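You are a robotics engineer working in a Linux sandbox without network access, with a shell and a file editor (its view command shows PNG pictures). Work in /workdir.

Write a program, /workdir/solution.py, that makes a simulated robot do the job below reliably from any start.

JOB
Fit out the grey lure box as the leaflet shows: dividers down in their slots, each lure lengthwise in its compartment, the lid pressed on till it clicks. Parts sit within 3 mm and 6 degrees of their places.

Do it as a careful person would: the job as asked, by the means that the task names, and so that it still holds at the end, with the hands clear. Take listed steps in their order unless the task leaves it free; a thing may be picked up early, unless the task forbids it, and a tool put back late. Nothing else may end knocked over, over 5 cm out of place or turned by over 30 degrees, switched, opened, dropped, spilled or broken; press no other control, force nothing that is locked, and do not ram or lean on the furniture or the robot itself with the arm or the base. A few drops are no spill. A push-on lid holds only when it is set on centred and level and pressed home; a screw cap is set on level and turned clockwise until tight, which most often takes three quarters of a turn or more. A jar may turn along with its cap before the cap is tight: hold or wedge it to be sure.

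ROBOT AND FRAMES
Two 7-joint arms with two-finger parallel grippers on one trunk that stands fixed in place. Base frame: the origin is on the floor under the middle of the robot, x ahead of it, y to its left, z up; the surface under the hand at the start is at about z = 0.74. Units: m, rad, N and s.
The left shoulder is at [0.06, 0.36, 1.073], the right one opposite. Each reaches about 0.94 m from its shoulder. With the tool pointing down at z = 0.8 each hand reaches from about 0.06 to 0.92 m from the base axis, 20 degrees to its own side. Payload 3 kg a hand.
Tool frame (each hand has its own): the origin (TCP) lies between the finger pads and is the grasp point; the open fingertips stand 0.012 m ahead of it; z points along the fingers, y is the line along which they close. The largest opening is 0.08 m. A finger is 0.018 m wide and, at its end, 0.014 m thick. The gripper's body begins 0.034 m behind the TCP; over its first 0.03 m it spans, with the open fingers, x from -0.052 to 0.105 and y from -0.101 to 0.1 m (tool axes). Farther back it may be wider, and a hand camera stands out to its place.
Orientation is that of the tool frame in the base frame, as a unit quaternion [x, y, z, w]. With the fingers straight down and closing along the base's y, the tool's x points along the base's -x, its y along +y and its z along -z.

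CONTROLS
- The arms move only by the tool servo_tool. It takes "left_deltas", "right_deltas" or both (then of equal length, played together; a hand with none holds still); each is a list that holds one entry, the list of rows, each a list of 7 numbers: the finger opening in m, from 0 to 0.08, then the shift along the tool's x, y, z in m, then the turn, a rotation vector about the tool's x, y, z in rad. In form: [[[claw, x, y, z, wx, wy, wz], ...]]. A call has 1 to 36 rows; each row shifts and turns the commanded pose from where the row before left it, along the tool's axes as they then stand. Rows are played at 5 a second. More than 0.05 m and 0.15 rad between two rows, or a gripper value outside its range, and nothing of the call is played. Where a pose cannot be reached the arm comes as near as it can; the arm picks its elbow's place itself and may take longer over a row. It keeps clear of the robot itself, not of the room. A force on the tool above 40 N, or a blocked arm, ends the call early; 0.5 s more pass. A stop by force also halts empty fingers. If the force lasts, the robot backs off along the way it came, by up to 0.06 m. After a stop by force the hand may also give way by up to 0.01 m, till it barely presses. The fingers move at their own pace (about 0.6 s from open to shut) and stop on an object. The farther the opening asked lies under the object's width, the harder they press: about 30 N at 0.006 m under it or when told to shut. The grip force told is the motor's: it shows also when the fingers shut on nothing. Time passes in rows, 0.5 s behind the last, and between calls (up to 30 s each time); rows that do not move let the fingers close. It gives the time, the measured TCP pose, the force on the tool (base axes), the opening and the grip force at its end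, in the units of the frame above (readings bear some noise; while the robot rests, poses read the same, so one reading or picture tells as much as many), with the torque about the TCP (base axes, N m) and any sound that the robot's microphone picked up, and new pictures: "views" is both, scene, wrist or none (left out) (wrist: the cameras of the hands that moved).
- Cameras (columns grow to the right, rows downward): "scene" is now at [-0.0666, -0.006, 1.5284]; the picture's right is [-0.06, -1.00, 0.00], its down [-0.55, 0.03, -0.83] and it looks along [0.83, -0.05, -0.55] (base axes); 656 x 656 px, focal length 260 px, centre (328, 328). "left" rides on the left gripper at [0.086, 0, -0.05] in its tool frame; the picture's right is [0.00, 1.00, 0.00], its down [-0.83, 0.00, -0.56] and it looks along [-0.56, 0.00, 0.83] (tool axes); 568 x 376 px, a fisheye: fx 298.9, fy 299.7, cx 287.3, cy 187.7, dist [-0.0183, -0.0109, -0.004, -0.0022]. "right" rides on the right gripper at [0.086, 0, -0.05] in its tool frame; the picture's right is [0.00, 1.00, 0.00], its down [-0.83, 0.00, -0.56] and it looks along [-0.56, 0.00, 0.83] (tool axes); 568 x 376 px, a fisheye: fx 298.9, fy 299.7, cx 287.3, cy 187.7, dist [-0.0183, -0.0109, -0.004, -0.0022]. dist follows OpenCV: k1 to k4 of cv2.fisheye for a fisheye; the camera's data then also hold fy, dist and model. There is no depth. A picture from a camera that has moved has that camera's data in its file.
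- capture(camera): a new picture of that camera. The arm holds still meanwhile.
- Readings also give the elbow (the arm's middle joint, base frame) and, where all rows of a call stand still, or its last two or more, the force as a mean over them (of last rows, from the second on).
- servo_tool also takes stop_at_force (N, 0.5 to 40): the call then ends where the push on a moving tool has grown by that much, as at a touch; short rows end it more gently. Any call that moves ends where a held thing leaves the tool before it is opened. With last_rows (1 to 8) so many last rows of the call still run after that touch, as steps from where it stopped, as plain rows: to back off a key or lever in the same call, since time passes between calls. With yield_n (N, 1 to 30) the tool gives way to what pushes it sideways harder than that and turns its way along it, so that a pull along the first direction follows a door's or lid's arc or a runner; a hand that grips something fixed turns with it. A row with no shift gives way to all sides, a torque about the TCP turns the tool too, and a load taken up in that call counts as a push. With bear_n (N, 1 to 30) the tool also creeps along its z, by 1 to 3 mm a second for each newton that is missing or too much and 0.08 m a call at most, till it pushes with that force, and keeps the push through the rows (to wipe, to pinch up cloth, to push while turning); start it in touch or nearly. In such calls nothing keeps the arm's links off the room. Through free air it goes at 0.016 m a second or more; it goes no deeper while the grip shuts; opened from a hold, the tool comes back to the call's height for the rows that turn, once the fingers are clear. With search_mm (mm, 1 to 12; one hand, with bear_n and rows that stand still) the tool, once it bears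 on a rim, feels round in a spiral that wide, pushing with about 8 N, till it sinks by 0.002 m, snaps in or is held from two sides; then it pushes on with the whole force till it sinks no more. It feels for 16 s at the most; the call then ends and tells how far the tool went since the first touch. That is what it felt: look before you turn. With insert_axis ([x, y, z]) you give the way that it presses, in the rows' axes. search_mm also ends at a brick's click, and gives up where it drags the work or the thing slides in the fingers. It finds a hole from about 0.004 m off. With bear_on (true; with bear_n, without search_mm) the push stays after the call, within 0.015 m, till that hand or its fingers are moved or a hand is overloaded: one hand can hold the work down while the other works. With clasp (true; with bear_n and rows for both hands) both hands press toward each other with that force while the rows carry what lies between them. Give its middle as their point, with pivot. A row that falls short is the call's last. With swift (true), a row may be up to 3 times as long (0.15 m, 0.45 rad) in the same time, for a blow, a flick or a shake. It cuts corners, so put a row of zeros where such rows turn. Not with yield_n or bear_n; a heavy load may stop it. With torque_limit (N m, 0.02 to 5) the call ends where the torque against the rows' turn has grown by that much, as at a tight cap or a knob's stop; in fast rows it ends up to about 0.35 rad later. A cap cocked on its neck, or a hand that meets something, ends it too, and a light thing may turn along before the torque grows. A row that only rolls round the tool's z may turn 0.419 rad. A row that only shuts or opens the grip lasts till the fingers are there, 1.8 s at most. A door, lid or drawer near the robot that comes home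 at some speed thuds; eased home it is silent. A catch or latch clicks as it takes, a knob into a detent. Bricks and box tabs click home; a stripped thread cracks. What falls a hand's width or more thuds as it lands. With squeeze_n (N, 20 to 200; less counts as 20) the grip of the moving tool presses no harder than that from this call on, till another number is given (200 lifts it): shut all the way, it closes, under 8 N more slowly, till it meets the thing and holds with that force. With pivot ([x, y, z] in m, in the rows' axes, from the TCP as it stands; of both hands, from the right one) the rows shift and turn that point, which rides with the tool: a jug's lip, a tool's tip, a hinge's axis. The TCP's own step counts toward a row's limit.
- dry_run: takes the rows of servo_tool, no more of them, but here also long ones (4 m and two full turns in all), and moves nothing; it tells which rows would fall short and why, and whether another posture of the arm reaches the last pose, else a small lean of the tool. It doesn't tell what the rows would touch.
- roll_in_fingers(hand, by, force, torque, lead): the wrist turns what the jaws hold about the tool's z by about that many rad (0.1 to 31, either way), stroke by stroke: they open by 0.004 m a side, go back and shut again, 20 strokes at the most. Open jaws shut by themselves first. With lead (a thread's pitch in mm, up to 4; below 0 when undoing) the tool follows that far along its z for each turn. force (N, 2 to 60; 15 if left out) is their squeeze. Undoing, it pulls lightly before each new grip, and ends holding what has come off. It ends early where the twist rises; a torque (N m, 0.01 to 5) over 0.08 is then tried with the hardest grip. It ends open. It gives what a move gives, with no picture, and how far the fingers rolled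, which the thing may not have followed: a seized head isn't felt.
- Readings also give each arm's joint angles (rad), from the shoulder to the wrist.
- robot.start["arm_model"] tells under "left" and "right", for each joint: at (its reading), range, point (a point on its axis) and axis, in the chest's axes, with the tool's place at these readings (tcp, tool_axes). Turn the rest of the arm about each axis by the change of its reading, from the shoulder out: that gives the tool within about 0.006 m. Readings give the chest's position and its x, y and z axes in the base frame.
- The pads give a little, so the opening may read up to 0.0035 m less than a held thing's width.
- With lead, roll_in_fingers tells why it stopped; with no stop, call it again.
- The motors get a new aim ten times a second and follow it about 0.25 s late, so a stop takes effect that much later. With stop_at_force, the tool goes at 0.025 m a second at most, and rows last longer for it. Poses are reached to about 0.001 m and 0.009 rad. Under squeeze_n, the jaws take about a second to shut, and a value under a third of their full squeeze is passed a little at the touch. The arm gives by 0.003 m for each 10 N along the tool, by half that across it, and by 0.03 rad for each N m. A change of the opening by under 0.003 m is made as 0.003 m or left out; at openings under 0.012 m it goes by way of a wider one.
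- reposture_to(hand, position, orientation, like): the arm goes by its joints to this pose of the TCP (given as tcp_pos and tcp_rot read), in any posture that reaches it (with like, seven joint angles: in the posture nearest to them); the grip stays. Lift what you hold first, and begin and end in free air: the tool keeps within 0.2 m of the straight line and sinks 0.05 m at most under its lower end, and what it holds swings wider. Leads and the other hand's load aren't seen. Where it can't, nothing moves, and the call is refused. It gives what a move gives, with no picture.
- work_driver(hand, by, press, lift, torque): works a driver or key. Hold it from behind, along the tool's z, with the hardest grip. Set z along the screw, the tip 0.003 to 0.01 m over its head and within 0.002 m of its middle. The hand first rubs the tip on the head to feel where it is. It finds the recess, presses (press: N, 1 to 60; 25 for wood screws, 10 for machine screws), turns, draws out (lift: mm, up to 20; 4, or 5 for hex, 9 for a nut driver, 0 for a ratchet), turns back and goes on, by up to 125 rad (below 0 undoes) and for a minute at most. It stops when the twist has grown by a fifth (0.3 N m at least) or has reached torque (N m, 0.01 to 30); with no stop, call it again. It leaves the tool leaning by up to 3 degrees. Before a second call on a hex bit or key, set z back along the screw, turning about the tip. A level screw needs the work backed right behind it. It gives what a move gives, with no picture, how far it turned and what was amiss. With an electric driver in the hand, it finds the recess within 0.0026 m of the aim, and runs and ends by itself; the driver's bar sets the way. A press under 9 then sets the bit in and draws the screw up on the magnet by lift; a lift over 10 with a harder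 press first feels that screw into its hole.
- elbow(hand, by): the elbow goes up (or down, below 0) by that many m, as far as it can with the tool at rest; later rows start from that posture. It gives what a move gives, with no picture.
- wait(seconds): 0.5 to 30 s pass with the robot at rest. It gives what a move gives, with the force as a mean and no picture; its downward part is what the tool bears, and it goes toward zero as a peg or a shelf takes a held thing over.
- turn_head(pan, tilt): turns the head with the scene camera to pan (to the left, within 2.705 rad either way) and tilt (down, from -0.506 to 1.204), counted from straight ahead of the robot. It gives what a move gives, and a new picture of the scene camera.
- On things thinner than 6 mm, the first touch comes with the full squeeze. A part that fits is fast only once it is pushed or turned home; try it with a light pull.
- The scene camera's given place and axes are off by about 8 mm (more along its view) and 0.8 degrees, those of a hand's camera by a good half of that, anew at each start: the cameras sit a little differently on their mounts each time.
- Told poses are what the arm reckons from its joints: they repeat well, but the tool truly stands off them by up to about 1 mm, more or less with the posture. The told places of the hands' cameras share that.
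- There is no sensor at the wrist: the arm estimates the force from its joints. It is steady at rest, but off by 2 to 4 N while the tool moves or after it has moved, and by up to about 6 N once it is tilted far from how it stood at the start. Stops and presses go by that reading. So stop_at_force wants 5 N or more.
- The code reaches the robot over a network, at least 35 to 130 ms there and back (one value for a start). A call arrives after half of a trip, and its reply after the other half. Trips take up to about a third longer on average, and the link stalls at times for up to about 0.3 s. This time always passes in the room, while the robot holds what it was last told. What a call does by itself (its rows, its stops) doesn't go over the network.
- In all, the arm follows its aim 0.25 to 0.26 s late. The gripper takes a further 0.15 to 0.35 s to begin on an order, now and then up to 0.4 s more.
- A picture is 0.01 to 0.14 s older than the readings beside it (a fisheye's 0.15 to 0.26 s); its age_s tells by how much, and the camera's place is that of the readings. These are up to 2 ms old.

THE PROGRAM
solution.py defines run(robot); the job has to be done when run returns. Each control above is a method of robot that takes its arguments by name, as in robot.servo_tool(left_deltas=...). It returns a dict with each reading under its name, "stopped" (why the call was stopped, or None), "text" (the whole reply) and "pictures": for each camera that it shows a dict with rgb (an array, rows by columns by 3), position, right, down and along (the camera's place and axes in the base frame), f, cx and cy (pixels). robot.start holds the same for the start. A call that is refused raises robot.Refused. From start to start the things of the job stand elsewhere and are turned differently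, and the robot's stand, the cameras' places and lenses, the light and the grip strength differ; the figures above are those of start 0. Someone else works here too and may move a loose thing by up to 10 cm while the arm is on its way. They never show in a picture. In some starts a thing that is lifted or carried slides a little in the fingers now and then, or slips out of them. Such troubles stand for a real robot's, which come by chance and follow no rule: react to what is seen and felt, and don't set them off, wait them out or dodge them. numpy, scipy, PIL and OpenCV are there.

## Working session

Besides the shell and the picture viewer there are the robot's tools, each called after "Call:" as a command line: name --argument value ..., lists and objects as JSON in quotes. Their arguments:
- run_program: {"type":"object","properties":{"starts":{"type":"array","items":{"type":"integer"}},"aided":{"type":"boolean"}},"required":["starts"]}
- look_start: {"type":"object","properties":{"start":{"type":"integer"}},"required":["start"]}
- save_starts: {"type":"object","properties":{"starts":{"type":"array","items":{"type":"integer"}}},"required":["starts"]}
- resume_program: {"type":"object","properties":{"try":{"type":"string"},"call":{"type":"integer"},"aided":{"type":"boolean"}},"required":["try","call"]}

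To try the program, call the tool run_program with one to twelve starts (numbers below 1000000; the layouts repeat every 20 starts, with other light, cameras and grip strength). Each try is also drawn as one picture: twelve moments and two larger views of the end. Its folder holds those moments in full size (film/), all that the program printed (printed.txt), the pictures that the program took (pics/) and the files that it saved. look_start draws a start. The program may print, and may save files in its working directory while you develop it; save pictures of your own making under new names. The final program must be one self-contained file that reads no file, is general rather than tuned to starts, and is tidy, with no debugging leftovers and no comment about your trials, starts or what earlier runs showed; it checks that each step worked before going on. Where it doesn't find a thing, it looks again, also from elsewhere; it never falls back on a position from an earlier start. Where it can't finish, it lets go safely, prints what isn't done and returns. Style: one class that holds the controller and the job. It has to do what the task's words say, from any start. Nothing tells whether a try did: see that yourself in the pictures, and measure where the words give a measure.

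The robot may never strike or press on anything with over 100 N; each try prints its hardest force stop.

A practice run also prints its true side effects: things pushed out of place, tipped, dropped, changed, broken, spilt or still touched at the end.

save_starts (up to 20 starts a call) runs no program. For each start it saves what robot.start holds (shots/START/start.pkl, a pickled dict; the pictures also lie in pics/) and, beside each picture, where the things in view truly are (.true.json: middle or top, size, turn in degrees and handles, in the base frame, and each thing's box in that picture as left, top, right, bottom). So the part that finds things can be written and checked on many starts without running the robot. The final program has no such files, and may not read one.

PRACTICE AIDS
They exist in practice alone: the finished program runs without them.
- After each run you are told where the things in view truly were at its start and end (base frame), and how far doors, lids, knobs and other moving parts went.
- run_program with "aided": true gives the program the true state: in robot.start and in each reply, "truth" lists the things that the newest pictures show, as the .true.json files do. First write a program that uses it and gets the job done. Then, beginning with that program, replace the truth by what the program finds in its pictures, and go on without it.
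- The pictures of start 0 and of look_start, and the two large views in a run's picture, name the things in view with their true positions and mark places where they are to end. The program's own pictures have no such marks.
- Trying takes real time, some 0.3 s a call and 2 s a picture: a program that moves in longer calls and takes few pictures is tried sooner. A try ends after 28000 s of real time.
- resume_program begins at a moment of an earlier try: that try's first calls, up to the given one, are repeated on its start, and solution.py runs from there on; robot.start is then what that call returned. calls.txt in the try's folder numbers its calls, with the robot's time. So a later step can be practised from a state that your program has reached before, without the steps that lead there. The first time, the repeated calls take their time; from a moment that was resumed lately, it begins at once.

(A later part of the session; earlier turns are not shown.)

View /workdir/v/m.png

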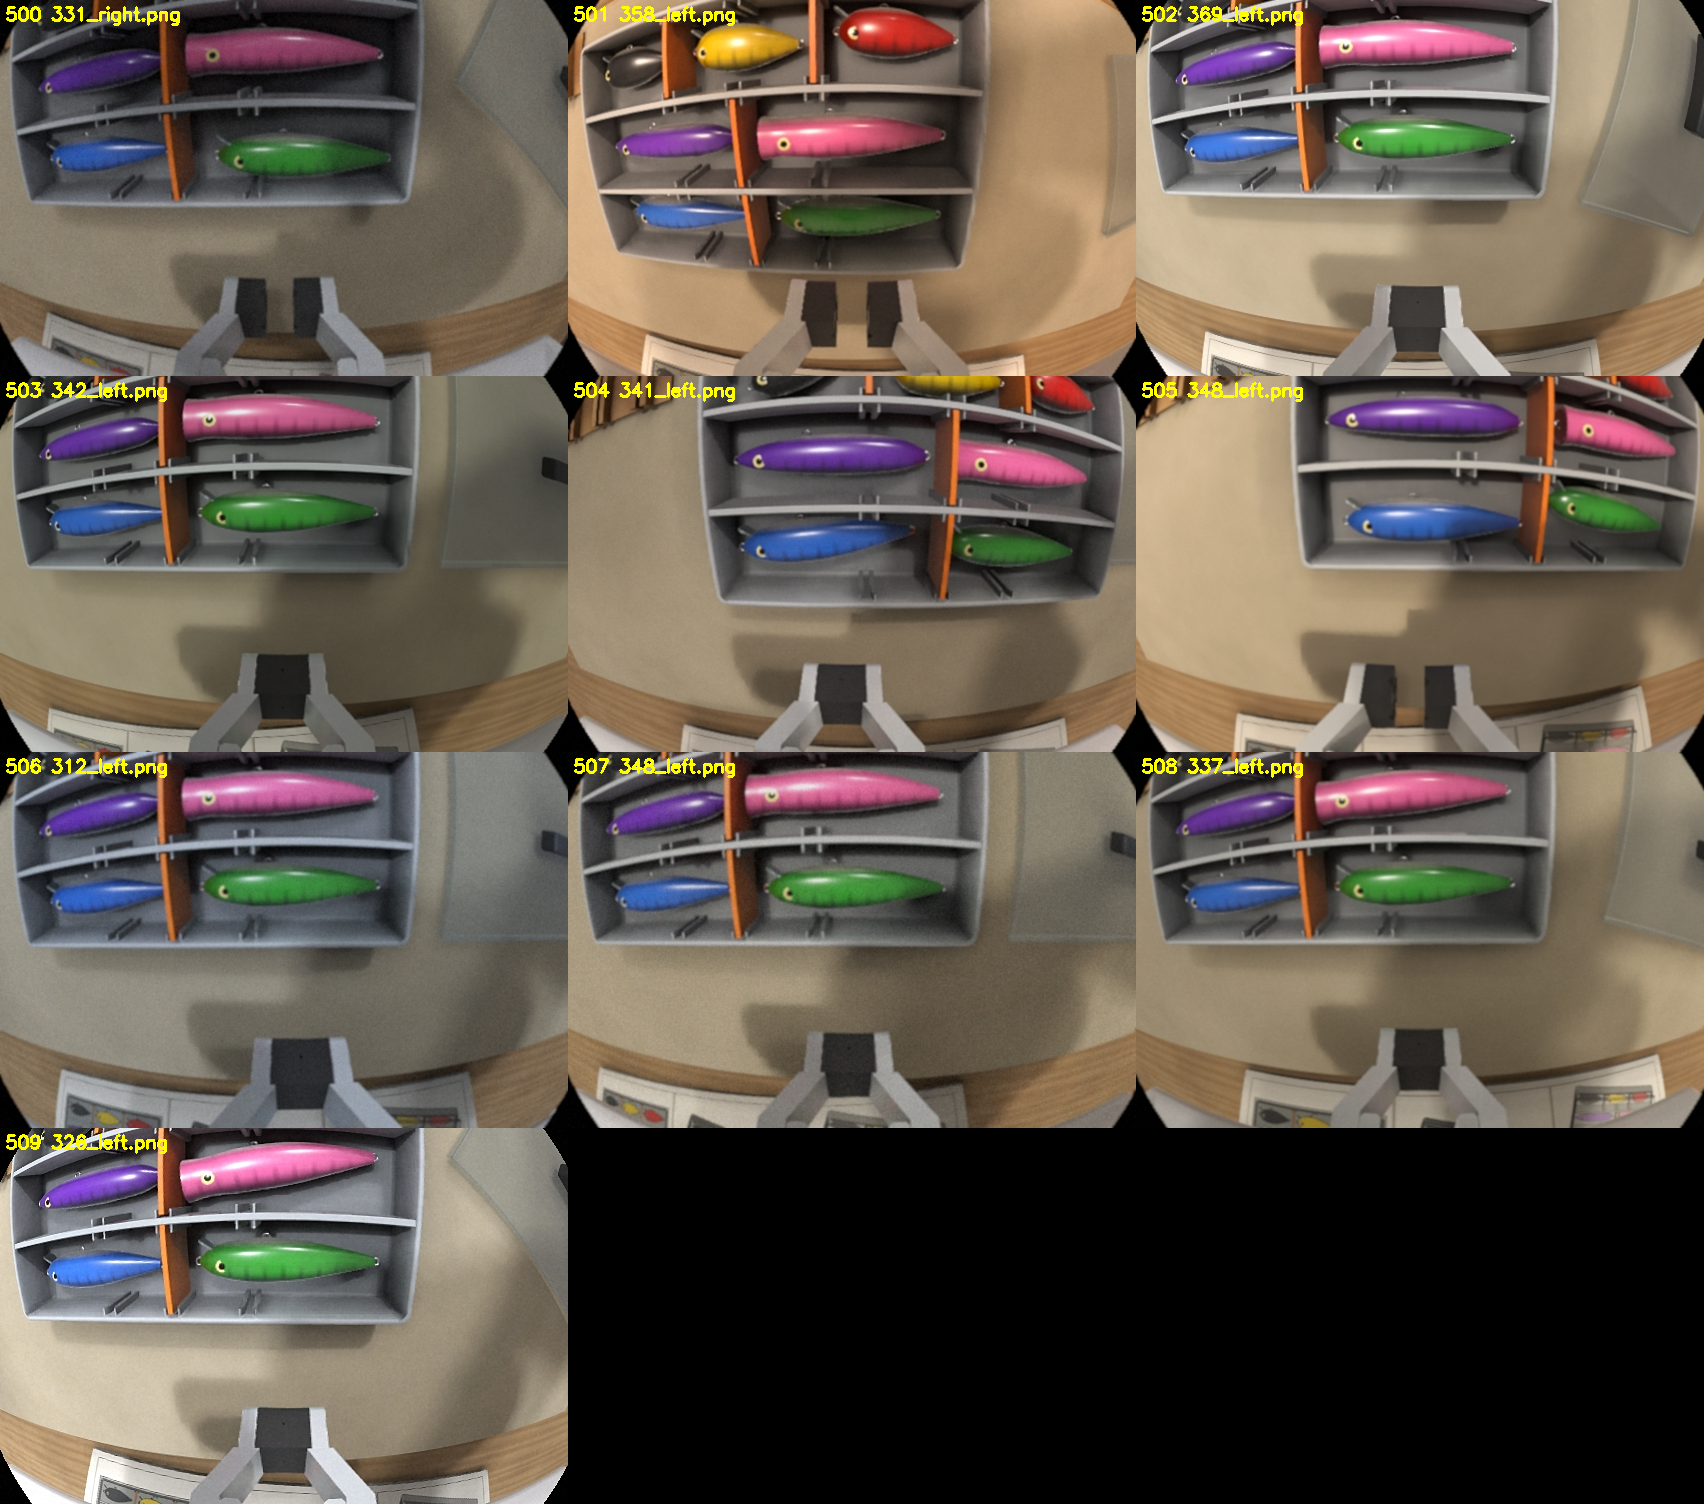

